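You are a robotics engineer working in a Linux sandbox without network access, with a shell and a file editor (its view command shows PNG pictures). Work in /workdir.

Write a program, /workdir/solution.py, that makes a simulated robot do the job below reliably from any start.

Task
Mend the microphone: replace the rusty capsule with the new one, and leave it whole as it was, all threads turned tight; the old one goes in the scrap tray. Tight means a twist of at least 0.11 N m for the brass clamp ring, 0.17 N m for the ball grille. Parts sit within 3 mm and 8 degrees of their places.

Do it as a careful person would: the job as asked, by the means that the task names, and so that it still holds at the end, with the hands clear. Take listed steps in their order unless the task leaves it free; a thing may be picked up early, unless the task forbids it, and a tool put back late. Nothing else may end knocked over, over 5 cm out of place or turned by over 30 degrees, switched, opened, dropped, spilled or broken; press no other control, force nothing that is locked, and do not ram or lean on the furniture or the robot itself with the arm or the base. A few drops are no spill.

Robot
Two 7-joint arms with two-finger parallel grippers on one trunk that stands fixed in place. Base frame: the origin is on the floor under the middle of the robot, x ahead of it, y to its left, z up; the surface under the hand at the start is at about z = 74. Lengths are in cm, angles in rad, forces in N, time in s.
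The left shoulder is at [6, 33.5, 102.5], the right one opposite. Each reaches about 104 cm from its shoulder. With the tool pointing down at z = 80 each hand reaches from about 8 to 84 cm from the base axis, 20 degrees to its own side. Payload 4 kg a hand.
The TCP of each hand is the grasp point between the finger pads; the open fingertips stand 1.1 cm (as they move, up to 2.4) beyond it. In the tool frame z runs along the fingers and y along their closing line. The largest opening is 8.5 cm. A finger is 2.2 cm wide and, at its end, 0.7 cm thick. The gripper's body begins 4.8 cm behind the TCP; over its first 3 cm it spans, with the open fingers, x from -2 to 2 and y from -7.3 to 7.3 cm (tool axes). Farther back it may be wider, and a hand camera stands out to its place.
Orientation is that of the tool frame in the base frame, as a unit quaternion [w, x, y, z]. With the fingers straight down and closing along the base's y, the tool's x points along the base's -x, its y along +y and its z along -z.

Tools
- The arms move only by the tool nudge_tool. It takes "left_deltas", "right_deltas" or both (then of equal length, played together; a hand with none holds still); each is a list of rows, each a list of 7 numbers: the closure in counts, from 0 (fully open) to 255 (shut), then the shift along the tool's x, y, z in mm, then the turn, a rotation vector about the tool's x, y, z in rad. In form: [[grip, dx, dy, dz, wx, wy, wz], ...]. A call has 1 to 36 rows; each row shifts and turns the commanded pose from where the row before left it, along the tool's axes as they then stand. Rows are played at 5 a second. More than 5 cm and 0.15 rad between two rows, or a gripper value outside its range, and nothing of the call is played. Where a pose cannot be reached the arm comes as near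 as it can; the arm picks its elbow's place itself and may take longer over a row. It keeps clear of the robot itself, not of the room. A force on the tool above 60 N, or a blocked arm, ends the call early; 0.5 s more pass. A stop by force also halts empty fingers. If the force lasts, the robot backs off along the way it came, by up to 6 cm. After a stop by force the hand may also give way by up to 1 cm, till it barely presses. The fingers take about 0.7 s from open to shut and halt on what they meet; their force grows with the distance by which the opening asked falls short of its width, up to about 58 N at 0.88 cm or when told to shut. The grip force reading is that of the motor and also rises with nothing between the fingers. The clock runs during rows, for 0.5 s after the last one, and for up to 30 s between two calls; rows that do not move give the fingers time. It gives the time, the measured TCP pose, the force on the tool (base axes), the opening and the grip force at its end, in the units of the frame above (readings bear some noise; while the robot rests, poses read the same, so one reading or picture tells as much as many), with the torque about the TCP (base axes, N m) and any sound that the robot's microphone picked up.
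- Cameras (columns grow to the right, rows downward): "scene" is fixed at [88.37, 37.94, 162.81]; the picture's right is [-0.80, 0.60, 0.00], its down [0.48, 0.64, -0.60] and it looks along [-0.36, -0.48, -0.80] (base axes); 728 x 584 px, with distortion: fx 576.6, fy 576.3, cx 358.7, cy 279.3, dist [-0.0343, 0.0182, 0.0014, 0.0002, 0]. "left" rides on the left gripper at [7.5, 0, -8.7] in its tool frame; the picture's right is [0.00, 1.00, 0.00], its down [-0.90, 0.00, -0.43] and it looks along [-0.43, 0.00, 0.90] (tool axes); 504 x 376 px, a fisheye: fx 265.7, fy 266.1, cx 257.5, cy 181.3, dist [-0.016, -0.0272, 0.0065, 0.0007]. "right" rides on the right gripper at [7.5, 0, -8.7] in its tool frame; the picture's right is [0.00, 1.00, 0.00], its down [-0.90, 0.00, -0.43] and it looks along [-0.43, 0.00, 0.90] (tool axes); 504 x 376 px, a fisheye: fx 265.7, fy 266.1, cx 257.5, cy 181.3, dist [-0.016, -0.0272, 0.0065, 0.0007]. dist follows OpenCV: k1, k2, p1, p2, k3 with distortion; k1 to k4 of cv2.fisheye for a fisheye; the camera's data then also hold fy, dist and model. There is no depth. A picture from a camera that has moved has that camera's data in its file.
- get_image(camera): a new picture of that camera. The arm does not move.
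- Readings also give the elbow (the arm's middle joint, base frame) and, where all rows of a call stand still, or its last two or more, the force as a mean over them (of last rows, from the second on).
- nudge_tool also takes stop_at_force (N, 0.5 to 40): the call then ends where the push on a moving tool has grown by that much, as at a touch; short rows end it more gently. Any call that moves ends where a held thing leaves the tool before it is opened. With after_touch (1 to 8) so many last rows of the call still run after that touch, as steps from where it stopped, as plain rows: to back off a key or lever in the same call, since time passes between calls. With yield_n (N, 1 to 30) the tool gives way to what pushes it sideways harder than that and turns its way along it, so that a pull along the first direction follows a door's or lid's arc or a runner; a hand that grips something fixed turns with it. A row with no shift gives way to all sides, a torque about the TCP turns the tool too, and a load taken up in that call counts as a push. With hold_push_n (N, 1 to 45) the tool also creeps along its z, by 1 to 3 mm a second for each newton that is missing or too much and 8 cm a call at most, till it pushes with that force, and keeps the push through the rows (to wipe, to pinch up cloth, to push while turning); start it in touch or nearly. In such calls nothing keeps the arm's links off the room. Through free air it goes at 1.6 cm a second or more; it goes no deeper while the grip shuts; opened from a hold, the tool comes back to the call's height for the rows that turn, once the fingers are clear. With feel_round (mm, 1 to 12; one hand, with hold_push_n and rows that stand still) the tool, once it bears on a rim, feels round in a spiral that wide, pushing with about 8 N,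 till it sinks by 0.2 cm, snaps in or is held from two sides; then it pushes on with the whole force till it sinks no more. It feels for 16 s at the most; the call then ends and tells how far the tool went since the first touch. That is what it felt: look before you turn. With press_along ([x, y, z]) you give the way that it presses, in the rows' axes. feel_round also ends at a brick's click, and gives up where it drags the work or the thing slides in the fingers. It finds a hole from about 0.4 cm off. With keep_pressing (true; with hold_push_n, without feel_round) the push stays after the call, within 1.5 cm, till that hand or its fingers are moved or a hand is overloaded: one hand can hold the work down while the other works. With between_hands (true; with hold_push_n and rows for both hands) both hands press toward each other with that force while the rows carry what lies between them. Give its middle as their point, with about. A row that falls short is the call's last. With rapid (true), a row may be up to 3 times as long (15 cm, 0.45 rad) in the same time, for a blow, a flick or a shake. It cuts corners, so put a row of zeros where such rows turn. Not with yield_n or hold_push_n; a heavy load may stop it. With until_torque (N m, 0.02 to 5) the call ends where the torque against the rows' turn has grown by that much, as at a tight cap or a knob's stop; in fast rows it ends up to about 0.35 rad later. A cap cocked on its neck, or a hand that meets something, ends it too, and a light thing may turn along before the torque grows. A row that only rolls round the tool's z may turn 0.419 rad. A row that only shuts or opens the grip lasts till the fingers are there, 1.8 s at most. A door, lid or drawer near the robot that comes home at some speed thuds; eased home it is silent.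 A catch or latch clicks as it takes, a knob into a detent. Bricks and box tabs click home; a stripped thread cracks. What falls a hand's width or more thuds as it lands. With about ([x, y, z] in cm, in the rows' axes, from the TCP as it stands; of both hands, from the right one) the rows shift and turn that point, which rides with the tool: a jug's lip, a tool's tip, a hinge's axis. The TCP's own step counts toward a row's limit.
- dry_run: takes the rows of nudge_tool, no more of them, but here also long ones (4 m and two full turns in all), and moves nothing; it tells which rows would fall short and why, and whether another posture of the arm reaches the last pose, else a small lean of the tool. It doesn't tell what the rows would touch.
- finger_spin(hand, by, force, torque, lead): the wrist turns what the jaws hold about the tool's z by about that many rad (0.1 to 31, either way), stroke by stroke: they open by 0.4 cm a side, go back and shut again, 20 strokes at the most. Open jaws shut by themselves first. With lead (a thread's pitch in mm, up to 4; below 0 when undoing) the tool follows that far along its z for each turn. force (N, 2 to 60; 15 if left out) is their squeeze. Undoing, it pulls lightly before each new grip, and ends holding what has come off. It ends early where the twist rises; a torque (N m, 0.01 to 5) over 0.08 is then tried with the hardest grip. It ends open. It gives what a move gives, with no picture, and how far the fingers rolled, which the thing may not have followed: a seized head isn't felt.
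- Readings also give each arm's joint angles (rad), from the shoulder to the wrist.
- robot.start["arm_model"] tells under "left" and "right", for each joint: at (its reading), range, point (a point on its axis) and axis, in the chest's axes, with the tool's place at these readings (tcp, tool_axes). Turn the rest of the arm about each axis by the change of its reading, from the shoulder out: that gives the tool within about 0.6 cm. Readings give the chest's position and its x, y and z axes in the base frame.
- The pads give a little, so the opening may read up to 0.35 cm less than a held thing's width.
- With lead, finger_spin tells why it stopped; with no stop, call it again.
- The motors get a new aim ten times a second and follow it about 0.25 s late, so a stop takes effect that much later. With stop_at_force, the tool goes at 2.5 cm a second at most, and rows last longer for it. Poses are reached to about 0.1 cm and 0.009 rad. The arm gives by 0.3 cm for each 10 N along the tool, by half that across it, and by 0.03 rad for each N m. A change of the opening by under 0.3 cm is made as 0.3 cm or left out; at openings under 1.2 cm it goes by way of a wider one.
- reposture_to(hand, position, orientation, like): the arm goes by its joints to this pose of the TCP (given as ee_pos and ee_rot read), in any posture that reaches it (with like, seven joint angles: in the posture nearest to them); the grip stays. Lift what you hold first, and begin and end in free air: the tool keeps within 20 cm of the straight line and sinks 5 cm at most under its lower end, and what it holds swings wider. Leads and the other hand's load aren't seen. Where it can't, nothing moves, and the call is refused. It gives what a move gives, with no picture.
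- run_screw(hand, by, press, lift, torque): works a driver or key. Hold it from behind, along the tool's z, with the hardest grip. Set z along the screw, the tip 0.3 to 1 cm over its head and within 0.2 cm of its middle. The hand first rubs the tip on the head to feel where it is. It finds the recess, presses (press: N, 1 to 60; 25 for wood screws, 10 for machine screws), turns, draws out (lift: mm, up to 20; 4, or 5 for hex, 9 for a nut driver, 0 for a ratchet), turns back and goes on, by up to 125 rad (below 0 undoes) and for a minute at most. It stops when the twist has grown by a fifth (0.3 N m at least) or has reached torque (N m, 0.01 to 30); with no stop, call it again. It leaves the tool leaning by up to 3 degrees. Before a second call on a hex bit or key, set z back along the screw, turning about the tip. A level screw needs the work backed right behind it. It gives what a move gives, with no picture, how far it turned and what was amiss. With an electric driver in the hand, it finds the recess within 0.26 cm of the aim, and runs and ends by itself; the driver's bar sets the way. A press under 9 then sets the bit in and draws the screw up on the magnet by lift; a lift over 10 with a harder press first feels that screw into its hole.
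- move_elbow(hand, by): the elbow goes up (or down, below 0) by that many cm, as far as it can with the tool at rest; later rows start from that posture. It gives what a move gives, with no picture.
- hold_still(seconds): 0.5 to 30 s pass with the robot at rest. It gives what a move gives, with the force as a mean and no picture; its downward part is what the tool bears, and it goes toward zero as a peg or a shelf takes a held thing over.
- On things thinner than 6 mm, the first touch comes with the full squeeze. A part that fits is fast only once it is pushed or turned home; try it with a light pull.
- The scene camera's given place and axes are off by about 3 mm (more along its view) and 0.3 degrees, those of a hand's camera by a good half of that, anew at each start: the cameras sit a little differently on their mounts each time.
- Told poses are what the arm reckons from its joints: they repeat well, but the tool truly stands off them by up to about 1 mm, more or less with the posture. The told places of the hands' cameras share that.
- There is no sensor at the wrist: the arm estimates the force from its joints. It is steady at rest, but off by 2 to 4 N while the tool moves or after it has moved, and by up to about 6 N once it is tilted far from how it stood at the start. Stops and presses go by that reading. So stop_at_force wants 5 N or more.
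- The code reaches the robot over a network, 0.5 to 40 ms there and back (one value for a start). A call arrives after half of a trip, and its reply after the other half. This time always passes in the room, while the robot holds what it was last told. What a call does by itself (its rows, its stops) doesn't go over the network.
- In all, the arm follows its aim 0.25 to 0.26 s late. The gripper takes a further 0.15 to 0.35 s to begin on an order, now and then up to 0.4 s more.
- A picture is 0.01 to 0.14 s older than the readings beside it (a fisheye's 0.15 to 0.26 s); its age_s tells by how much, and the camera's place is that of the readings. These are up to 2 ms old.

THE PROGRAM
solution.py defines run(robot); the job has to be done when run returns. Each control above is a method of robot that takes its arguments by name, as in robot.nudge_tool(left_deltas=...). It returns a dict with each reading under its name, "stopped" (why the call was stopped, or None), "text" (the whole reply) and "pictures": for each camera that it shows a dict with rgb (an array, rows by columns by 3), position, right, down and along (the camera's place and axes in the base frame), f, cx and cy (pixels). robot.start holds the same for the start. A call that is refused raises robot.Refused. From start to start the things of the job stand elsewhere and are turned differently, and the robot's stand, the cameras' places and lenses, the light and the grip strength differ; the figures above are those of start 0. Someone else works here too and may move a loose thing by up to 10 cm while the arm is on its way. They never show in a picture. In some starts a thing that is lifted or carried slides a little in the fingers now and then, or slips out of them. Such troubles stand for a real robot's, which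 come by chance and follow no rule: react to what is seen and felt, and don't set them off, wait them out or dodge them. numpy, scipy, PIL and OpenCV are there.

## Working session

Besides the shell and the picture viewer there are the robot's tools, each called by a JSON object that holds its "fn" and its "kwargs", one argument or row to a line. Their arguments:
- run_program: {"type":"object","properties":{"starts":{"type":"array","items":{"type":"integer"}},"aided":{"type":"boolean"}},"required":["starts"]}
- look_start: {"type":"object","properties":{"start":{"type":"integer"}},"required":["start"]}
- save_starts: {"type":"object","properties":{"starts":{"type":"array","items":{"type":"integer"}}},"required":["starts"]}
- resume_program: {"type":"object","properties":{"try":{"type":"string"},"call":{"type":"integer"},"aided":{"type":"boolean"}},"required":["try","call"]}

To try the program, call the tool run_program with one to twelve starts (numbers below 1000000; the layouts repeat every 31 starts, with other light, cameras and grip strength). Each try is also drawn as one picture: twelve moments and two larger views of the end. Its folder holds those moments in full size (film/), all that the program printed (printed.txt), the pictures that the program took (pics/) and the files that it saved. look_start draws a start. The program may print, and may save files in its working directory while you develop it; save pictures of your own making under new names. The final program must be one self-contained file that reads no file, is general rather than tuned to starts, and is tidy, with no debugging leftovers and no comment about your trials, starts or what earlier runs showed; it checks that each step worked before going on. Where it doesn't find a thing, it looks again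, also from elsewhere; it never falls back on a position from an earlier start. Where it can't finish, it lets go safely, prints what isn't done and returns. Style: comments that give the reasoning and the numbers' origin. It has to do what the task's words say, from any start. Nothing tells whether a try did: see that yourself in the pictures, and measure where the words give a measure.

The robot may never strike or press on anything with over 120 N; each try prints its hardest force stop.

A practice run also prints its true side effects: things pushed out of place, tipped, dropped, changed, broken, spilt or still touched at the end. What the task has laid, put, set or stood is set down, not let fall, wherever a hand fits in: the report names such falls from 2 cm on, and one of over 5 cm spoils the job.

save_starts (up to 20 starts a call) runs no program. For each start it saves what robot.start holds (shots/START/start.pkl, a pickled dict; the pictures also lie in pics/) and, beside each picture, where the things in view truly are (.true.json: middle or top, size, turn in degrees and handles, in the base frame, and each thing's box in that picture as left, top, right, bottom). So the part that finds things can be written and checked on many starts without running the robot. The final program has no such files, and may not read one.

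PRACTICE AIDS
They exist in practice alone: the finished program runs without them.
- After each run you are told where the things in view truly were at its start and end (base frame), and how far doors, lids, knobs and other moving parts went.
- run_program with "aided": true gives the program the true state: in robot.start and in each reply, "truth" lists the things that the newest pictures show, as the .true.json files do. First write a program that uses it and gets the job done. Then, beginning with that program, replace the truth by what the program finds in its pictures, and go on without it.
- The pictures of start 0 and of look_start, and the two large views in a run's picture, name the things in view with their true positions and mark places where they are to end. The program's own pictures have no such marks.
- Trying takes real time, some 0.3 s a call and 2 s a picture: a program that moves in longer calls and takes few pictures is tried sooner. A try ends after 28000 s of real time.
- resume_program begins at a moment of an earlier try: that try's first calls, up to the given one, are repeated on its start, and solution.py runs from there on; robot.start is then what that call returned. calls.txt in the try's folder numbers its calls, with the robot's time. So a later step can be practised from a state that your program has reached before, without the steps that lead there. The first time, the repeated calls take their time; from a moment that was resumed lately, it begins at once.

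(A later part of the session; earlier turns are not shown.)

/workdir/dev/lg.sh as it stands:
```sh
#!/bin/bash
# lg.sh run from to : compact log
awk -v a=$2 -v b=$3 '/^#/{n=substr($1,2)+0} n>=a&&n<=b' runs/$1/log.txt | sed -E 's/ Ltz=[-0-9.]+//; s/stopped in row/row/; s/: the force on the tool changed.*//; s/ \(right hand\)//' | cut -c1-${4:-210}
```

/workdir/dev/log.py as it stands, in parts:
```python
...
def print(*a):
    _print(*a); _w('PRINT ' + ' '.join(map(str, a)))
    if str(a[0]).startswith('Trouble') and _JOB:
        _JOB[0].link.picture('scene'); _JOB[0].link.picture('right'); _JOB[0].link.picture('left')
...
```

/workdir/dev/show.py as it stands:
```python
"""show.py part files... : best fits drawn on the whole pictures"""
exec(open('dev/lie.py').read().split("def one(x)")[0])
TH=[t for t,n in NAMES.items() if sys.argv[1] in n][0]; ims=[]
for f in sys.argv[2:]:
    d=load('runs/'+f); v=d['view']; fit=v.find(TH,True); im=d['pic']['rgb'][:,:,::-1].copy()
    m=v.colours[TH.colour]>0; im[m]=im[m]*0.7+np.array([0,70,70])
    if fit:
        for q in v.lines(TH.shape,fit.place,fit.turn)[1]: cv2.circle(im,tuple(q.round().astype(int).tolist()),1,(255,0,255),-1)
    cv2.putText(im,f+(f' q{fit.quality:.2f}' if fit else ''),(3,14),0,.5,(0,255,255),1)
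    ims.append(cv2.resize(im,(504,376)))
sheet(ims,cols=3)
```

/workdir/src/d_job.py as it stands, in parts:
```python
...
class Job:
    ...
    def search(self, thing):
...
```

```bash
cd /workdir; f(){ n=$(grep -n "PRINT.*$2" runs/044_start$1/log.txt | sed -n "${3:-1}p" | cut -d: -f1); echo "== $1"; sed -n "$((n-${4:-8})),$((n))p" runs/044_start$1/log.txt | sed -E 's/ Ltz=[-0-9.]+//; s/ Lz=[-0-9.]+ Lfz=[-0-9.]+//; s/mount:[a-z]+\/fetch:[a-z]+\///' | cut -c1-260; }; f 275 'fell short' 1 14; f 276 'fell short' 1 5;  f 279 'fell short' 1 5; f 277 'met some' 1 6; f 282 'met some' 1 6; f 276 'met some' 1 6; f 279 'met some' 1 6; f 282 'met something at the pop' 1 6; f 281 "t gripped" 1 6
```

```text
== 275
#141 t=292.0 (13) pick_lying:capsule/descend:capsule R p=[54.99,-1.24,77.2] j7=-0.04 f=[-3.1,-0.1,8.4] tz=-0.06 w=4.03 ff=0.5
#142 t=293.3 (6) pick_lying:capsule/lift:capsule/grip:capsule R p=[55.4,-1.47,77.3] j7=-0.03 f=[-0.2,-2.7,10.9] tz=-0.18 w=1.89 ff=45.5 TRUTH N[56.0,-1.0,75.1]y105t95
#143 t=294.2 (4) pick_lying:capsule/lift:capsule R p=[55.04,-1.27,79.67] j7=-0.02 f=[0.1,-0.3,-1.0] tz=-0.11 w=1.89 ff=44.2 TRUTH N[55.6,-0.8,77.5]y107t95
#144 t=297.4 (14) stand_up:capsule/park/travel R p=[56.08,-27.1,98.42] j7=-0.13 f=[-0.9,2.1,1.0] tz=-0.13 w=1.89 ff=44.2 TRUTH N[56.8,-27.1,96.2]y69t95
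#145 PIC right stand_up:capsule/park 
#146 t=300.7 (12) stand_up:capsule/park R p=[62.59,-51.49,98.38] j7=-1.11 f=[0.5,0.2,-0.2] tz=-0.12 w=1.89 ff=44.8 TRUTH N[62.6,-52.2,96.2]y-20t95
#147 t=302.4 (6) stand_up:capsule/park/set_down:capsule/touch_down:capsule R p=[62.5,-51.52,80.61] j7=-1.05 f=[-0.1,0.6,-1.4] tz=-0.03 w=1.89 ff=45.1 TRUTH N[62.6,-52.2,78.4]y-20t95
#148 t=305.4 (11) stand_up:capsule/park/set_down:capsule/touch_down:capsule R p=[62.48,-51.54,77.31] j7=-1.04 f=[0.1,1.2,1.1] tz=-0.02 w=1.89 ff=44.7 STOP stopped in row 12 (right hand): the force on the tool changed by as much as was asked; the commanded pose
#149 t=306.5 (4) stand_up:capsule/park/set_down:capsule/touch_down:capsule R p=[62.48,-51.54,77.31] j7=-1.04 f=[-0.1,1.3,0.8] tz=-0.02 w=3.55 ff=0.0 TRUTH N[62.5,-52.2,75.1]y-19t95
#150 t=311.3 (12) stand_up:capsule R p=[62.55,-50.43,83.89] j7=1.19 f=[-0.4,-1.0,1.1] tz=-0.09 w=4.48 ff=0.0
#151 t=314.9 (8) stand_up:capsule/descend:capsule R p=[62.52,-50.55,76.89] j7=1.10 f=[0.2,0.6,1.4] tz=0.02 w=4.48 ff=0.0
#152 t=316.2 (4) stand_up:capsule/lift:capsule/grip:capsule R p=[62.53,-50.51,76.95] j7=1.10 f=[0.4,0.0,1.7] tz=0.08 w=1.92 ff=44.6 TRUTH N[62.6,-52.2,75.2]y-23t95
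#153 t=317.1 (3) stand_up:capsule/lift:capsule R p=[62.53,-50.55,79.98] j7=1.14 f=[0.9,-0.4,0.0] tz=-0.18 w=1.92 ff=44.9 TRUTH N[62.6,-52.3,78.2]y-23t95
#154 t=320.3 (13) stand_up:capsule/touch_down:capsule R p=[62.45,-53.29,85.06] j7=1.99 f=[0.4,1.7,-1.1] tz=0.04 w=1.92 ff=44.4 TRUTH N[62.5,-51.5,83.3]y77t7
PRINT Trouble: the right arm fell short.
== 276
#134 t=295.8 (8) stand_up:capsule R p=[66.5,-46.94,83.92] j7=1.27 f=[0.1,-0.2,-0.5] tz=-0.15 w=4.45 ff=0.1
#135 t=299.3 (14) stand_up:capsule/descend:capsule R p=[66.48,-46.99,76.92] j7=1.19 f=[0.9,-0.3,1.6] tz=-0.04 w=4.45 ff=0.1
#136 t=300.6 (8) stand_up:capsule/lift:capsule/grip:capsule R p=[66.48,-46.98,76.93] j7=1.20 f=[0.8,-0.3,1.6] tz=-0.03 w=1.87 ff=36.3 TRUTH N[66.5,-48.8,75.1]y161t95
#137 t=301.5 (5) stand_up:capsule/lift:capsule R p=[66.48,-47.04,79.94] j7=1.23 f=[0.4,0.6,-1.3] tz=-0.13 w=1.87 ff=36.9 TRUTH N[66.5,-48.9,78.1]y161t95
#138 t=304.4 (15) stand_up:capsule/touch_down:capsule R p=[66.46,-49.61,84.82] j7=1.96 f=[0.4,-1.5,-1.8] tz=0.01 w=1.87 ff=37.2 TRUTH N[66.4,-48.0,82.7]y-106t12
PRINT Trouble: the right arm fell short.
== 279
#135 t=296.0 (9) stand_up:capsule R p=[66.7,-44.08,84.0] j7=1.24 f=[1.4,-2.6,1.4] tz=-0.21 w=4.43 ff=0.0
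#136 t=299.5 (16) stand_up:capsule/descend:capsule R p=[66.68,-43.86,76.79] j7=1.17 f=[0.3,-1.8,0.8] tz=-0.02 w=4.43 ff=0.0
#137 t=301.1 (8) stand_up:capsule/lift:capsule/grip:capsule R p=[66.68,-43.86,76.82] j7=1.17 f=[0.2,-1.4,0.7] tz=0.04 w=1.89 ff=52.6 TRUTH N[66.7,-45.7,75.1]y163t95
#138 t=302.0 (4) stand_up:capsule/lift:capsule R p=[66.68,-43.88,79.85] j7=1.20 f=[-0.1,-3.7,-0.6] tz=0.08 w=1.89 ff=52.8 TRUTH N[66.7,-45.7,78.1]y164t95
#139 t=305.2 (15) stand_up:capsule/touch_down:capsule R p=[66.74,-46.81,85.2] j7=1.94 f=[-0.2,0.8,0.6] tz=0.01 w=1.89 ff=52.8 TRUTH N[66.7,-45.0,83.4]y-107t5
PRINT Trouble: the right arm fell short.
== 277
     POSTURE new capsule [ 64.01 -10.82  75.28] q=0.49 tilt 95 az -174
     find ball grille [ 58.49 -18.11  74.  ] q=0.61 
     find pop filter [ 65.65 -26.17  74.  ] q=1.00 
     find clamp ring [ 58.14 -34.11  74.  ] q=0.79 
#128 t=256.7 (8) pick_lying:capsule/travel R p=[61.57,-11.09,84.01] j7=-0.28 f=[-0.2,-2.0,-0.3] tz=0.12 w=3.94 ff=0.0
#129 t=258.6 (9) pick_lying:capsule/descend:capsule R p=[61.61,-11.04,82.04] j7=-0.27 f=[1.4,0.1,-0.2] tz=0.19 w=3.94 ff=0.1 STOP stopped in row 7 (right hand): the force on the tool changed by as much as was asked (hand on the other arm); the commanded pose n
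PRINT Trouble: the fingers met something at the new capsule.
== 282
     find clamp ring [ 66.85 -37.82  74.  ] q=0.82 
#128 t=269.0 (4) release/press_handle L p=[58.96,-9.01,83.37] j7=2.67 f=[2.8,-2.6,0.5] tz=-0.31 w=3.16 ff=46.3
#129 t=270.7 (7) release L p=[58.96,-9.01,83.4] j7=2.67 f=[1.1,-0.7,0.0] tz=-0.06 w=8.53 ff=0.0
#130 t=276.2 (16) release L p=[44.93,41.93,115.04] j7=1.76 f=[2.1,-2.3,-0.2] tz=-0.02 w=8.53 ff=0.0
#131 t=278.5 (8) pick_lying:capsule/travel R p=[59.75,-15.23,84.03] j7=-1.01 f=[-0.4,0.0,-0.1] tz=0.11 w=3.94 ff=0.0
#132 t=282.2 (14) pick_lying:capsule/descend:capsule R p=[59.76,-15.18,77.84] j7=-0.99 f=[-1.6,-1.7,0.7] tz=0.13 w=3.94 ff=0.1 STOP stopped in row 15 (right hand): the force on the tool changed by as much as was asked; the commanded pose now lies on the row's 
PRINT Trouble: the fingers met something at the new capsule.
== 276
#453 t=886.1 (8) search/posture:filter/travel R p=[70.2,-13.46,95.55] j7=-0.31 f=[-0.1,-0.6,0.6] tz=-0.05 w=8.47 ff=0.1
#454 PIC right search/posture:filter 
     POSTURE pop filter [ 71.48 -13.27  75.6 ] q=0.91 tilt 90 az -170
     find ball grille [ 70.21 -17.79  74.  ] q=0.47 
#455 t=888.3 (5) pick_lying:filter/travel R p=[69.81,-13.59,83.92] j7=-0.17 f=[0.0,1.3,-1.1] tz=-0.04 w=5.2 ff=0.1
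#456 t=890.4 (6) pick_lying:filter/descend:filter R p=[69.93,-13.49,81.55] j7=-0.17 f=[-0.8,0.5,1.7] tz=-0.08 w=5.2 ff=0.0 STOP stopped in row 8 (right hand): the force on the tool changed by as much as was asked; the commanded pose now lies on the row's line,
PRINT Trouble: the fingers met something at the pop filter.
== 279
#513 t=994.8 (6) search/posture:filter/travel R p=[59.14,-11.6,95.53] j7=-0.58 f=[-0.4,-2.3,0.6] tz=0.09 w=8.48 ff=0.0
#514 PIC right search/posture:filter 
     POSTURE pop filter [ 57.63 -11.84  75.6 ] q=0.89 tilt 90 az 13
     find ball grille [ 66.09 -17.49  74.  ] q=0.38 
#515 t=996.8 (5) pick_lying:filter/travel R p=[59.34,-11.69,84.07] j7=-0.43 f=[0.9,-3.8,2.5] tz=0.07 w=5.21 ff=0.2 TRUTH R[59.1,-3.9,88.3]y29t1 H[59.1,-3.9,82.0]y91t1
#516 t=998.3 (4) pick_lying:filter/descend:filter R p=[59.38,-11.77,82.77] j7=-0.43 f=[1.5,-4.9,0.3] tz=-0.05 w=5.21 ff=0.0 STOP stopped in row 5 (right hand): the force on the tool changed by as much as was asked; the commanded pose now lies on the row's line
PRINT Trouble: the fingers met something at the pop filter.
== 282
#429 t=767.3 (8) search/posture:filter/travel R p=[56.77,-24.64,95.54] j7=-0.03 f=[-0.4,-0.2,0.1] tz=0.21 w=8.53 ff=0.1
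#430 PIC right search/posture:filter 
     POSTURE pop filter [ 56.4  -25.94  75.6 ] q=0.92 tilt 90 az 74
     find ball grille [ 52.97 -22.82  74.  ] q=0.48 
#431 t=770.8 (13) pick_lying:filter/travel R p=[56.89,-24.29,84.06] j7=-1.56 f=[-1.0,0.2,0.0] tz=0.11 w=5.24 ff=0.0
#432 t=772.9 (8) pick_lying:filter/descend:filter R p=[56.89,-24.35,81.59] j7=-1.54 f=[-1.1,-0.9,0.7] tz=0.12 w=5.24 ff=0.1 STOP stopped in row 8 (right hand): the force on the tool changed by as much as was asked; the commanded pose now lies on the row's line
PRINT Trouble: the fingers met something at the pop filter.
== 281
     find ball grille none
     find pop filter none
     find clamp ring none
#130 t=278.1 (8) pick_lying:capsule/travel R p=[80.89,2.73,84.06] j7=-0.33 f=[1.2,-1.5,0.6] tz=0.08 w=3.91 ff=0.0
#131 t=281.6 (10) pick_lying:capsule/descend:capsule R p=[80.85,2.67,76.75] j7=-0.33 f=[-0.2,-0.7,4.9] tz=0.01 w=3.95 ff=0.5
#132 t=283.0 (5) pick_lying:capsule/lift:capsule/grip:capsule R p=[80.97,2.45,76.77] j7=-0.33 f=[0.7,-1.6,5.4] tz=-0.09 w=2.32 ff=39.9 TRUTH N[81.7,2.8,75.1]y-91t95
PRINT Trouble: the new capsule wasn't gripped.
```

```bash
cd /workdir; cat > dev/events.py <<'E'
import re,glob,sys
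for f in sorted(sum((glob.glob(f'runs/{p}/log.txt') for p in sys.argv[1:]),[])):
    L=open(f).read().split('\n'); tg=None; out=[]
    for i,l in enumerate(L):
        m=re.match(r'#(\d+) t=([\d.]+) \(\d+\) (\S+) R p=(\S+) .* w=([\d.]+) ff=([\d.]+)',l)
        if m:
            last=m
            if m[3].split('/')[-1].startswith('grip'): tg=float(m[2])
        if l.startswith('PRINT Trouble') and ('left the' in l or 'slid' in l or 'askew' in l) and tg:
            row=re.search(r'row (\d+)',l)
            out.append(f"   #{last[1]} +{float(last[2])-tg:4.1f}s row {row[1] if row else '-'} {last[3][-48:]} {last[4]} w={last[5]} ff={last[6]}")
    print(f.split('/')[1]); print('\n'.join(out)) if out else 0
E
python3 dev/events.py '031*' '034*' '038*' '042*' '044*' | cut -c1-130
```

```text
031_start207
031_start209
031_start212
031_start213
031_start214
031_start215
031_start216
031_start217
031_start218
031_start219
   #59 + 9.0s row - remove:ring/take_off:ring [63.97,1.01,95.3] w=2.56 ff=0.2
031_start220
031_start221
034_start207
034_start214
   #196 + 0.9s row - mount:grille/fetch:grille [70.46,-17.35,80.21] w=5.25 ff=0.3
034_start220
   #168 + 0.9s row - mount:filter/fetch:filter [53.25,-34.05,80.08] w=2.86 ff=0.9
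034_start221
034_start230
034_start231
   #57 + 7.8s row - remove:ring/take_off:ring [58.92,6.04,92.87] w=2.48 ff=0.0
034_start232
034_start235
   #197 + 1.0s row 2 mount:filter/fetch:filter [65.33,-17.46,80.15] w=3.2 ff=1.4
   #201 + 5.5s row - recover:filter/park/travel [55.89,-12.0,97.62] w=2.82 ff=0.1
034_start236
034_start237
034_start239
034_start241
   #61 + 8.0s row - remove:ring/take_off:ring [69.17,-8.93,93.13] w=2.44 ff=0.0
038_start214
038_start220
038_start231
038_start233
   #61 + 9.7s row 5 remove:ring/park/travel [58.75,-6.13,96.97] w=2.28 ff=0.1
   #126 + 2.2s row 4 mount:ring/screw_on:ring/lower_on:ring/travel [54.4,-18.43,91.14] w=2.41 ff=0.0
038_start234
038_start235
038_start238
038_start240
038_start242
038_start243
   #127 + 1.5s row 1 mount:ring/screw_on:ring/lower_on:ring/travel [59.22,-32.77,79.8] w=2.43 ff=0.1
038_start244
038_start245
042_start250
   #128 + 1.1s row 2 mount:ring/fetch:ring [67.39,-31.94,79.64] w=0.0 ff=30.0
042_start251
   #128 + 1.2s row 2 mount:ring/fetch:ring [66.41,-37.77,79.55] w=0.0 ff=31.8
042_start252
042_start253
042_start254
042_start255
   #110 + 3.5s row - mount:capsule/plug_in/lower_on:capsule/travel [59.02,-8.89,98.34] w=1.89 ff=40.2
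   #169 +76.2s row 4 recover:capsule/park/set_down:capsule [53.2,-48.02,86.62] w=0.0 ff=30.3
042_start256
   #179 + 3.0s row 8 mount:filter/lower_on:filter/travel [64.66,-21.63,97.68] w=2.62 ff=4.5
   #214 + 2.4s row 4 nt:grille/screw_on:grille/lower_on:grille/travel [53.14,-24.73,92.65] w=4.26 ff=0.0
   #230 + 0.9s row - mount:grille/fetch:grille [56.07,-31.25,80.34] w=4.52 ff=0.1
042_start257
   #61 + 2.1s row - remove:ring/take_off:ring [69.08,-13.97,93.8] w=0.0 ff=24.9
042_start258
042_start259
   #132 + 1.1s row 2 mount:ring/fetch:ring [53.3,-32.54,79.68] w=0.0 ff=33.9
   #191 + 0.9s row 2 mount:filter/fetch:filter [66.41,-27.99,80.13] w=2.72 ff=0.0
   #207 + 0.8s row 1 mount:filter/fetch:filter [66.45,-28.02,78.33] w=2.77 ff=2.6
   #226 + 0.9s row 2 mount:filter/fetch:filter [66.81,-27.9,80.19] w=2.72 ff=0.2
   #243 + 0.7s row 2 mount:filter/fetch:filter [66.75,-27.85,79.9] w=3.19 ff=1.4
042_start260
042_start261
044_start273
044_start274
   #122 + 1.1s row 2 fetch:capsule/pick_standing:capsule/lift:capsule [59.65,-16.59,81.72] w=0.0 ff=36.3
   #251 + 0.9s row - er/fetch:filter/pick_standing:filter/lift:filter [61.55,-6.04,80.06] w=2.96 ff=0.3
   #278 + 0.7s row 1 er/fetch:filter/pick_standing:filter/lift:filter [66.78,-24.27,78.24] w=2.75 ff=1.7
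044_start275
044_start276
   #378 + 2.4s row 5 mount:ring/screw_on:ring/lower_on:ring/travel [63.42,-12.46,93.69] w=2.11 ff=0.0
   #547 + 6.8s row 9 mount:filter/fetch:filter/stand_up:filter/park [61.84,-45.5,97.54] w=2.72 ff=0.0
044_start277
   #440 +12.6s row 10 recover:filter/park/travel [62.49,-13.04,97.62] w=3.2 ff=29.8
044_start278
   #61 + 9.8s row 5 remove:ring/park/travel [58.7,-11.1,96.93] w=2.44 ff=0.1
044_start279
   #238 + 4.1s row 13 etch:capsule/stand_up:capsule/touch_down:capsule [66.99,-46.62,85.18] w=0.0 ff=38.1
   #258 + 4.2s row 13 psule/fetch:capsule/stand_up:capsule/park/travel [59.24,-29.42,98.34] w=0.0 ff=42.8
   #428 + 1.2s row 2 unt:ring/fetch:ring/pick_standing:ring/lift:ring [52.96,-32.38,79.62] w=2.56 ff=0.3
   #634 + 1.1s row 2 le/fetch:grille/pick_standing:grille/lift:grille [66.04,-17.24,80.39] w=4.47 ff=0.6
044_start280
   #244 + 0.7s row 1 :filter/fetch:filter/stand_up:filter/lift:filter [68.02,-32.24,78.01] w=2.75 ff=2.3
   #306 + 0.6s row 1 er/fetch:filter/pick_standing:filter/lift:filter [68.05,-32.96,78.4] w=2.75 ff=2.3
044_start281
   #406 + 0.5s row 1 er/fetch:filter/pick_standing:filter/lift:filter [58.23,-27.49,78.47] w=2.85 ff=2.1
044_start282
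   #83 +21.8s row - crap:capsule/set_down:capsule/touch_down:capsule [61.55,16.57,80.51] w=0.0 ff=37.3
   #387 + 0.7s row 1 er/fetch:filter/pick_standing:filter/lift:filter [53.02,-33.94,78.36] w=2.86 ff=1.6
044_start283
044_start284
```

```bash
cd /workdir; for s in 279 280 283 281 273; do echo == $s; grep -v '^end' runs/044_start$s/log.txt | tail -12 | sed -E 's/ Ltz=[-0-9.]+//; s/ Lz=[-0-9.]+ Lfz=[-0-9.]+//; s/mount:[a-z]+\/fetch:[a-z]+\///' | cut -c1-200 | grep -v '^ *File\|^  *[~^]\|^    [a-z]' ; grep -n 'find\|PIC' runs/044_start$s/log.txt | tail -9 | cut -c1-160; done
```

```text
== 279
TypeError: 'NoneType' object is not subscriptable

PRINT real 5160 s, cpu 33 s
818:#647 PIC right mount:grille/fetch:grille/search/posture:grille 
820:#649 PIC right mount:grille/fetch:grille/search/posture:grille 
822:     find pop filter [ 57.78 -11.95  75.6 ] q=1.00 tilt 90 az 16
824:#651 PIC right mount:grille/fetch:grille/pick_standing:grille 
833:#658 PIC scene  G[79.4,-16.5,76.7]y118t103
834:#659 PIC right  G[78.7,-16.5,76.7]y137t119
835:#660 PIC left  G[78.5,-16.5,76.7]y140t122
841:#666 PIC right mount:grille/fetch:grille/search 
842:     find ball grille [ 39.5  -52.92  77.38] q=0.24 tilt 105 az -134
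== 280
TypeError: 'NoneType' object is not subscriptable

PRINT real 3502 s, cpu 16 s
424:#343 PIC right mount:grille/fetch:grille/pick_standing:grille 
433:#350 PIC scene  G[78.0,-15.2,76.9]y87t0
434:#351 PIC right  
435:#352 PIC left  
441:#358 PIC right mount:grille/fetch:grille/search 
442:     find ball grille [56.04 14.63 77.38] q=0.23 tilt 105 az 40
447:#363 PIC right mount:grille/fetch:grille/search/posture:grille 
449:#365 PIC right mount:grille/fetch:grille/search/posture:grille 
451:#367 PIC right mount:grille/fetch:grille/search/posture:grille 
== 283
TypeError: 'NoneType' object is not subscriptable

PRINT real 4441 s, cpu 29 s
789:#571 PIC right mount:grille/fetch:grille/stand_up:grille/park 
803:#584 PIC scene  
804:#585 PIC right  
805:#586 PIC left  
811:#592 PIC right mount:grille/fetch:grille/search 
812:     find ball grille [ 57.46 -37.89  74.  ] q=0.42 
814:#594 PIC right mount:grille/fetch:grille/search/posture:grille 
816:#596 PIC right mount:grille/fetch:grille/search/posture:grille 
818:#598 PIC right mount:grille/fetch:grille/search/posture:grille 
== 281
TypeError: 'NoneType' object is not subscriptable

PRINT real 3713 s, cpu 22 s
650:#461 PIC scene mount:filter/fetch:filter/search/lookouts 
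651:     find pop filter [ 41.29 -53.27  74.  ] q=0.75 
653:#463 PIC right mount:filter/fetch:filter/search 
654:     find pop filter none
656:#465 PIC right mount:filter/fetch:filter/search 
657:     find pop filter [61.92 -8.39 75.6 ] q=0.50 tilt 90 az 178
659:#467 PIC right mount:filter/fetch:filter/search/posture:filter 
661:#469 PIC right mount:filter/fetch:filter/search/posture:filter 
663:#471 PIC right mount:filter/fetch:filter/search/posture:filter 
== 273
TypeError: 'NoneType' object is not subscriptable

PRINT real 1259 s, cpu 5 s
157:#116 PIC right mount:capsule/fetch:capsule/search 
158:     find wooden block [63.56 -6.33 74.  ] q=0.97 
159:     find new capsule none
163:#120 PIC scene mount:capsule/fetch:capsule/search/lookouts 
164:     find wooden block [63.34 -6.31 74.  ] q=0.89 
165:     find new capsule none
167:#122 PIC right mount:capsule/fetch:capsule/search 
168:     find wooden block [63.61 -6.33 74.  ] q=0.99 
169:     find new capsule [43.61 -4.31 75.28] q=0.21 tilt 95 az 89
```

```bash
cd /workdir; dev/lg.sh 044_start283 566 600 | sed -E 's/mount:[a-z]+\/fetch:[a-z]+\///; s/ Lz=[-0-9.]+ Lfz=[-0-9.]+//' | cut -c1-220; python3 dev/show.py grille 044_start283/p{592,594,596,598}.pkl 044_start281/p461.pkl 044_start281/p471.pkl
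```

```text
#566 t=982.0 (10) pick_lying:grille/travel R p=[55.32,-21.3,83.98] j7=0.05 f=[-0.3,-1.1,0.0] tz=-0.03 w=7.22 ff=0.1
#567 t=985.6 (10) pick_lying:grille/descend:grille R p=[55.41,-21.28,76.67] j7=-0.02 f=[-0.3,-2.3,-0.5] tz=0.12 w=7.22 ff=0.0
#568 t=986.9 (4) pick_lying:grille/lift:grille/grip:grille R p=[55.41,-21.28,76.69] j7=-0.02 f=[-0.4,-2.4,-0.2] tz=0.13 w=5.19 ff=27.3
#569 t=987.8 (3) pick_lying:grille/lift:grille R p=[55.35,-21.28,79.68] j7=0.01 f=[-0.3,-0.9,-0.7] tz=-0.06 w=5.23 ff=27.2 TRUTH G[55.1,-21.5,79.6]y126t79
#570 t=990.7 (9) stand_up:grille/park/travel R p=[56.03,-21.94,97.84] j7=-0.44 f=[-0.5,-1.1,-0.3] tz=-0.02 w=5.23 ff=27.1 TRUTH G[55.7,-22.0,97.7]y87t79
#571 PIC right stand_up:grille/park 
#572 t=994.0 (10) stand_up:grille/park R p=[57.2,-36.55,97.75] j7=1.23 f=[-0.9,-0.8,-1.3] tz=0.05 w=5.19 ff=27.6 TRUTH G[57.2,-36.9,97.7]y177t79
#573 t=995.7 (7) stand_up:grille/park/set_down:grille/touch_down:grille R p=[57.15,-36.44,80.08] j7=1.07 f=[-0.5,-1.6,-0.2] tz=0.0 w=5.26 ff=27.0 TRUTH G[57.2,-36.8,80.
#574 t=998.8 (12) stand_up:grille/park/set_down:grille/touch_down:grille R p=[57.16,-36.53,76.7] j7=1.05 f=[-1.2,-0.9,0.7] tz=0.03 w=5.23 ff=27.4 STOP row 13
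#575 t=999.9 (3) stand_up:grille/park/set_down:grille/touch_down:grille R p=[57.16,-36.53,76.7] j7=1.05 f=[-1.0,-1.1,0.2] tz=0.03 w=6.79 ff=0.2 TRUTH G[57.4,-35.2,76.7]
#576 t=1001.8 (6) stand_up:grille R p=[57.27,-36.34,82.39] j7=0.73 f=[0.6,-0.5,-0.5] tz=-0.05 w=7.72 ff=0.1 TRUTH G[56.9,-35.6,76.7]y-170t106
#577 t=1004.5 (8) stand_up:grille/descend:grille R p=[57.27,-36.28,76.84] j7=0.65 f=[1.1,-1.6,0.3] tz=-0.05 w=7.72 ff=0.0
#578 t=1006.4 (6) stand_up:grille/lift:grille/grip:grille R p=[57.28,-36.27,76.88] j7=0.65 f=[1.2,-1.6,0.4] tz=-0.05 w=5.19 ff=32.1 TRUTH G[57.3,-35.7,76.6]y-169t106
#579 t=1007.3 (3) stand_up:grille/lift:grille R p=[57.29,-36.23,79.93] j7=0.69 f=[0.6,0.5,-1.2] tz=-0.14 w=5.19 ff=32.4 TRUTH G[57.3,-35.6,79.7]y-169t106
#580 t=1010.2 (9) stand_up:grille/touch_down:grille R p=[57.3,-36.71,80.26] j7=1.73 f=[-2.0,-4.1,0.7] tz=-0.14 w=5.19 ff=32.5 TRUTH G[57.3,-36.4,80.8]y159t26
#581 t=1013.3 (9) stand_up:grille/touch_down:grille R p=[57.24,-36.73,76.9] j7=1.76 f=[-1.3,-3.2,1.7] tz=-0.08 w=5.19 ff=32.3 STOP row 13
#582 t=1014.6 (4) stand_up:grille/touch_down:grille R p=[57.24,-36.73,76.89] j7=1.76 f=[-1.1,-3.2,1.3] tz=-0.07 w=6.75 ff=0.0 TRUTH G[57.5,-37.9,76.9]y158t0
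#583 t=1015.7 (3) stand_up:grille R p=[57.3,-36.79,83.94] j7=1.71 f=[-1.6,-3.4,0.4] tz=-0.27 w=6.75 ff=0.0
PRINT Trouble: the ball grille had fallen over, and has been set upright.
#584 PIC scene  
#585 PIC right  
#586 PIC left  
#587 t=1018.7 (5) recover R p=[57.3,-36.77,83.89] j7=1.71 f=[-1.7,-3.4,0.5] tz=-0.29 w=6.75 ff=0.0
#588 t=1019.8 (3) recover R p=[57.3,-36.77,83.89] j7=1.71 f=[-1.6,-3.5,0.4] tz=-0.28 w=8.5 ff=0.0
#589 t=1020.5 (2) recover/press_handle L p=[59.11,-3.75,83.31] j7=2.40 f=[1.8,-1.3,9.0] tz=-0.22 w=3.16 ff=32.1
#590 t=1022.9 (6) recover/travel R p=[57.39,-36.77,95.53] j7=1.22 f=[-0.3,-2.5,-0.6] tz=-0.01 w=8.5 ff=0.0
#591 t=1025.1 (6) search/travel R p=[57.36,-36.48,95.54] j7=-0.18 f=[-1.4,-2.3,-0.1] tz=0.2 w=8.5 ff=0.0
#592 PIC right search 
     find ball grille [ 57.46 -37.89  74.  ] q=0.42 
#593 t=1030.9 (15) search/posture:grille/travel R p=[57.48,-37.94,84.01] j7=-1.55 f=[-0.7,-2.5,0.3] tz=0.12 w=8.5 ff=0.1 TRUTH G[51.9,-37.4,76.9]y158t0
#594 PIC right search/posture:grille 
#595 t=1036.7 (17) search/posture:grille/travel R p=[57.44,-37.82,83.94] j7=1.13 f=[-0.5,-2.2,-0.3] tz=-0.1 w=8.5 ff=0.0
#596 PIC right search/posture:grille 
#597 t=1041.1 (12) search/posture:grille/travel R p=[57.46,-37.83,83.98] j7=-0.20 f=[-0.9,-1.0,0.9] tz=0.14 w=8.5 ff=0.1
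#598 PIC right search/posture:grille 
PRINT part))
                                                                          ~~~~~~~~~~~~^^^^^^^^^^^^^^^^^^
  File "solution.py", line 1206, in _logattempt
    return _attempt(self, step, *a)
  File "solution.py", line 1077, in attempt
    step(*parts)
    ~~~~^^^^^^^^
  File "solution.py", line 1024, in mount
    self.fetch(part)
    ~~~~~~~~~~^^^^^^
  File "solution.py", line 757, in fetch
    fit, view = self.search(part)
                ~~~~~~~~~~~^^^^^^
  File "solution.py", line 553, in search
    fit = self.posture(thing, (fit.place + thing.height / 2 * fit.turn[:, 2])[:2])
  File "solution.py", line 1167, in _logposture
    out = _posture(self, part, xy); _w(f"     POSTURE {part.name} {np.round(out[0],2)} q={out[2]:.2f} {_ta(out)}"); return out
                                                                            ~~~^^^
TypeError: 'NoneType' object is not subscriptable

end scene 
end right 
end left 
PRINT real 4441 s, cpu 29 s
```

View /workdir/v/a.png

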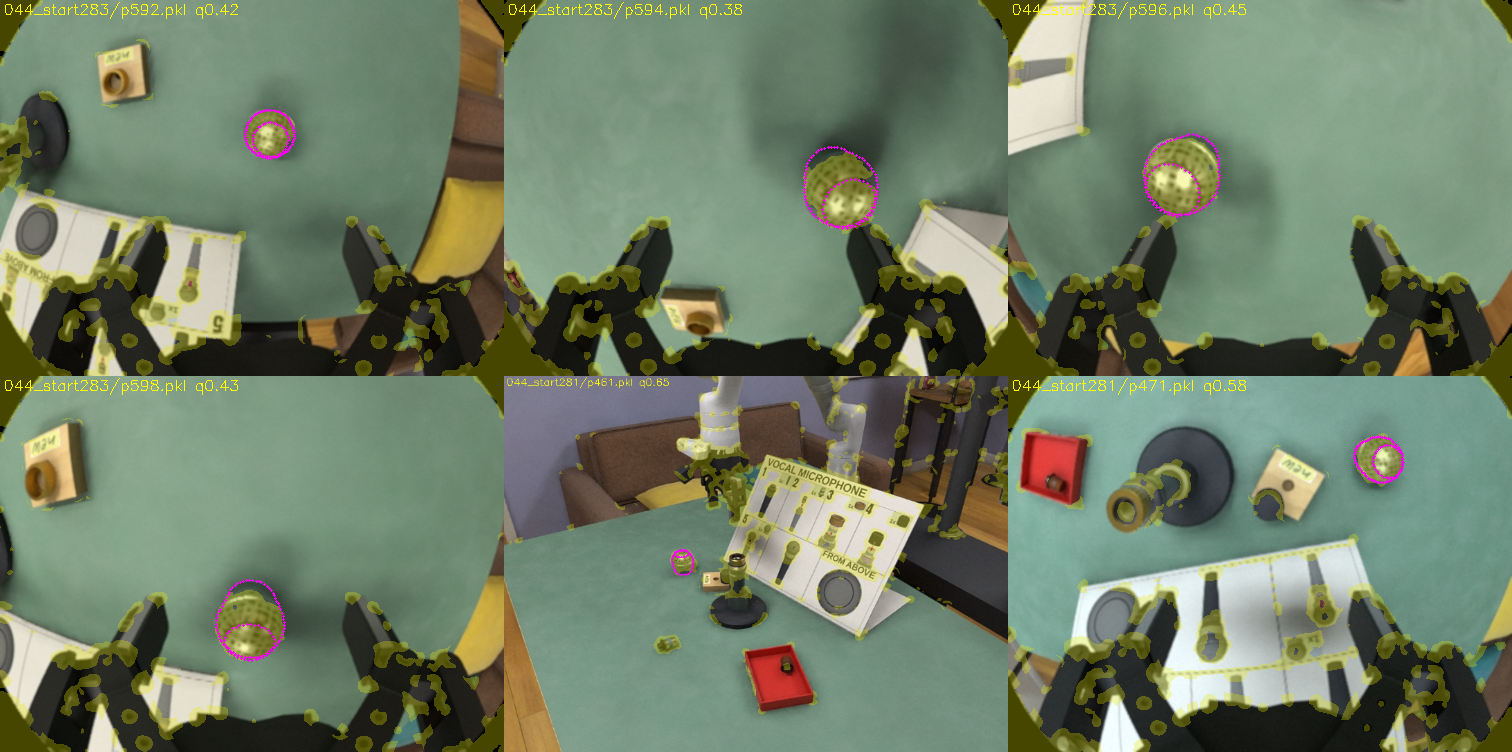

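```bash
cd /workdir; dev/lg.sh 044_start277 424 446 400 | sed -E 's/mount:[a-z]+\///' | grep -v PIC | cut -c1-300; dev/lg.sh 044_start277 352 372 400 | grep -v PIC | cut -c1-280
```

```text
#424 t=754.4 (7) fetch:filter/pick_standing:filter/travel R p=[61.79,-23.15,81.15] j7=-0.42 f=[2.1,-2.1,-1.7] tz=-0.13 w=8.53 ff=0.1 Lz=83.3 Lfz=4.5
     fit pick_standing [ 61.74 -23.21  74.  ] -> [ 61.73 -23.19  74.  ] q=1.00
#426 t=757.2 (7) fetch:filter/pick_standing:filter/descend:filter R p=[61.71,-23.2,77.07] j7=-0.43 f=[0.0,-0.8,-0.2] tz=-0.04 w=5.24 ff=0.1 Lz=83.3 Lfz=4.7
#427 t=758.4 (3) fetch:filter/pick_standing:filter R p=[61.71,-23.21,77.07] j7=-0.43 f=[0.1,-1.0,-0.1] tz=-0.04 w=2.96 ff=0.9 Lz=83.3 Lfz=4.6 TRUTH F[61.7,-23.2,75.4]y146t0
#428 t=759.9 (5) fetch:filter/pick_standing:filter R p=[61.71,-23.21,77.07] j7=-0.43 f=[0.0,-0.9,0.0] tz=-0.04 w=2.96 ff=1.1 Lz=83.3 Lfz=4.8
#429 t=762.4 (11) fetch:filter/pick_standing:filter R p=[61.69,-23.31,77.11] j7=0.90 f=[-1.5,-2.0,0.3] tz=0.0 w=4.35 ff=0.0 Lz=83.3 Lfz=4.9
#430 t=763.7 (5) fetch:filter/pick_standing:filter/lift:filter/grip:filter R p=[61.65,-23.18,77.14] j7=0.90 f=[-1.5,-1.0,-0.4] tz=0.06 w=2.69 ff=3.6 Lz=83.29 Lfz=4.5
#431 t=765.2 (5) fetch:filter/pick_standing:filter/lift:filter/grip:filter R p=[61.65,-23.18,77.14] j7=0.90 f=[-1.7,-0.9,-0.2] tz=0.06 w=2.69 ff=3.3 Lz=83.29 Lfz=4.4
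#432 t=766.9 (6) fetch:filter/pick_standing:filter/lift:filter R p=[61.71,-23.2,80.03] j7=0.92 f=[0.5,-1.8,-2.1] tz=0.05 w=2.69 ff=4.0 Lz=83.29 Lfz=5.0 TRUTH F[61.7,-23.2,78.3]y146t0
#433 t=769.6 (16) lower_on:filter/travel R p=[63.94,-4.04,97.5] j7=0.89 f=[0.0,-1.4,-0.1] tz=0.08 w=2.72 ff=3.3 Lz=83.29 Lfz=4.6 TRUTH F[63.9,-4.1,96.1]y149t0
#434 t=770.7 (6) lower_on:filter R p=[63.91,-4.04,93.12] j7=0.85 f=[0.2,0.8,-1.2] tz=0.01 w=2.72 ff=3.0 Lz=83.3 Lfz=4.6 TRUTH F[63.9,-4.1,91.8]y150t0
#435 t=772.4 (12) lower_on:filter/sinks R p=[63.98,-4.06,91.7] j7=0.84 f=[-0.1,-1.7,2.3] tz=0.14 w=2.72 ff=3.9 Lz=83.29 Lfz=4.7 TRUTH F[64.0,-4.0,90.4]y151t0
PRINT Trouble: the pop filter doesn't go down.
#439 t=775.4 (18) recover:filter R p=[64.01,-4.05,91.5] j7=0.83 f=[0.9,-1.4,1.3] tz=0.2 w=3.13 ff=20.3 Lz=83.29 Lfz=4.7 TRUTH R[64.0,-4.0,88.3]y-60t0
#440 t=777.8 (14) recover:filter/park/travel R p=[62.49,-13.04,97.62] j7=0.18 f=[-1.5,0.3,-3.7] tz=0.02 w=3.2 ff=29.8 Lz=83.29 Lfz=4.4 STOP row 10 (left hand): the held thing left the tool; the commanded pose is now the measured one TRUTH F[63.1,-12.4,95.3]y122t14 N[62.2,-11.3,75.1]y84t95 R[63.4,-12
PRINT Trouble: the right arm row 10 (left hand): the held thing left the tool; the commanded pose is now the measured one.
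#444 t=780.8 (7) recover:filter R p=[62.53,-13.05,97.81] j7=0.18 f=[-1.3,0.8,-1.3] tz=0.09 w=3.2 ff=30.2 Lz=83.3 Lfz=4.7 TRUTH F[63.2,-12.4,95.5]y122t14 R[63.5,-12.6,88.4]y-87t14 H[64.3,-11.3,82.2]y61t14
#445 t=782.5 (7) recover:filter/park/travel R p=[60.91,-22.13,97.57] j7=-0.41 f=[-0.6,0.6,-2.9] tz=0.02 w=3.2 ff=30.0 Lz=83.29 Lfz=4.7 {heard: thud} TRUTH F[61.8,-22.1,95.3]y77t13 N[61.8,-11.3,75.1]y83t95 R[66.5,-23.8,76.0]y-177t86 H[66.3,-17.5,75.6]y1t86 B[72.8,-16.5,74.9]y84t0
#352 t=628.8 (8) recover R p=[61.88,-32.49,83.11] j7=1.89 f=[-1.1,-3.2,-2.9] tz=0.0 w=4.73 ff=0.0 Lz=83.29 Lfz=4.8
#353 t=630.0 (4) recover R p=[61.88,-32.49,83.11] j7=1.89 f=[-1.0,-3.3,-2.9] tz=0.01 w=6.73 ff=0.1 Lz=83.29 Lfz=4.8
#354 t=630.7 (3) recover/press_handle L p=[64.05,-3.81,83.29] j7=2.47 f=[-0.4,2.1,4.9] tz=-0.39 w=3.16 ff=53.7
#355 t=633.2 (11) recover/travel R p=[61.96,-32.49,95.54] j7=1.28 f=[-0.4,-2.3,-1.4] tz=0.0 w=6.73 ff=0.0 Lz=83.29 Lfz=4.6
#356 t=636.1 (12) mount:filter/fetch:filter/search/travel R p=[62.0,-31.21,95.56] j7=-0.14 f=[-1.4,-1.1,-0.9] tz=0.03 w=8.53 ff=0.1 Lz=83.29 Lfz=4.9
     find pop filter [ 61.88 -31.17  74.  ] q=0.99 
#358 t=639.6 (14) mount:filter/fetch:filter/search/posture:filter/travel R p=[61.85,-31.19,84.02] j7=-1.54 f=[0.7,-1.0,-2.5] tz=-0.02 w=8.53 ff=0.2 Lz=83.29 Lfz=4.8
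#360 t=645.0 (21) mount:filter/fetch:filter/search/posture:filter/travel R p=[61.93,-31.17,84.06] j7=1.20 f=[-2.3,-0.6,0.3] tz=0.01 w=8.53 ff=0.2 Lz=83.29 Lfz=4.9
#362 t=649.0 (12) mount:filter/fetch:filter/search/posture:filter/travel R p=[61.9,-31.2,83.98] j7=-0.18 f=[0.4,-2.6,-0.8] tz=-0.04 w=8.53 ff=0.1 Lz=83.29 Lfz=5.1
     POSTURE pop filter [ 61.93 -31.11  74.  ] q=0.99 
     find ball grille [ 52.78 -17.65  74.  ] q=0.35 
#364 t=651.8 (8) mount:filter/fetch:filter/pick_standing:filter/travel R p=[61.94,-31.09,81.14] j7=-0.17 f=[0.0,-1.8,-1.5] tz=0.04 w=8.53 ff=0.1 Lz=83.29 Lfz=5.0
     fit pick_standing [ 61.93 -31.11  74.  ] -> [ 61.88 -31.14  74.  ] q=0.99
#366 t=656.0 (11) mount:filter/fetch:filter/pick_standing:filter/descend:filter R p=[61.87,-31.16,77.11] j7=-0.18 f=[-2.5,-1.7,-0.1] tz=0.0 w=5.24 ff=0.1 Lz=83.29 Lfz=4.9
#367 t=657.3 (5) mount:filter/fetch:filter/pick_standing:filter R p=[61.88,-31.16,77.14] j7=-0.18 f=[-2.6,-1.5,0.2] tz=0.0 w=2.96 ff=1.3 Lz=83.29 Lfz=4.8 TRUTH F[61.9,-31.2,75.4]y-35t0
#368 t=658.9 (7) mount:filter/fetch:filter/pick_standing:filter R p=[61.88,-31.17,77.14] j7=-0.18 f=[-2.3,-1.6,0.4] tz=0.0 w=2.96 ff=1.3 Lz=83.29 Lfz=5.0
#369 t=661.6 (9) mount:filter/fetch:filter/pick_standing:filter R p=[61.92,-31.16,77.16] j7=1.11 f=[0.7,-0.8,-1.7] tz=0.0 w=4.35 ff=0.1 Lz=83.29 Lfz=5.1
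#370 t=662.7 (6) mount:filter/fetch:filter/pick_standing:filter/lift:filter/grip:filter R p=[61.92,-31.16,77.2] j7=1.11 f=[1.1,-0.8,-1.0] tz=-0.01 w=2.69 ff=4.5 Lz=83.29 Lfz=5.1
#371 t=664.2 (7) mount:filter/fetch:filter/pick_standing:filter/lift:filter/grip:filter R p=[61.92,-31.16,77.2] j7=1.11 f=[1.2,-0.9,-1.0] tz=-0.01 w=2.69 ff=3.4 Lz=83.29 Lfz=5.1
#372 t=665.3 (5) mount:filter/fetch:filter/pick_standing:filter/lift:filter R p=[61.86,-31.12,80.18] j7=1.13 f=[-0.7,-1.5,-1.2] tz=0.12 w=2.69 ff=3.2 Lz=83.29 Lfz=5.0 TRUTH F[61.9,-31.1,78.3]y-35t0
```

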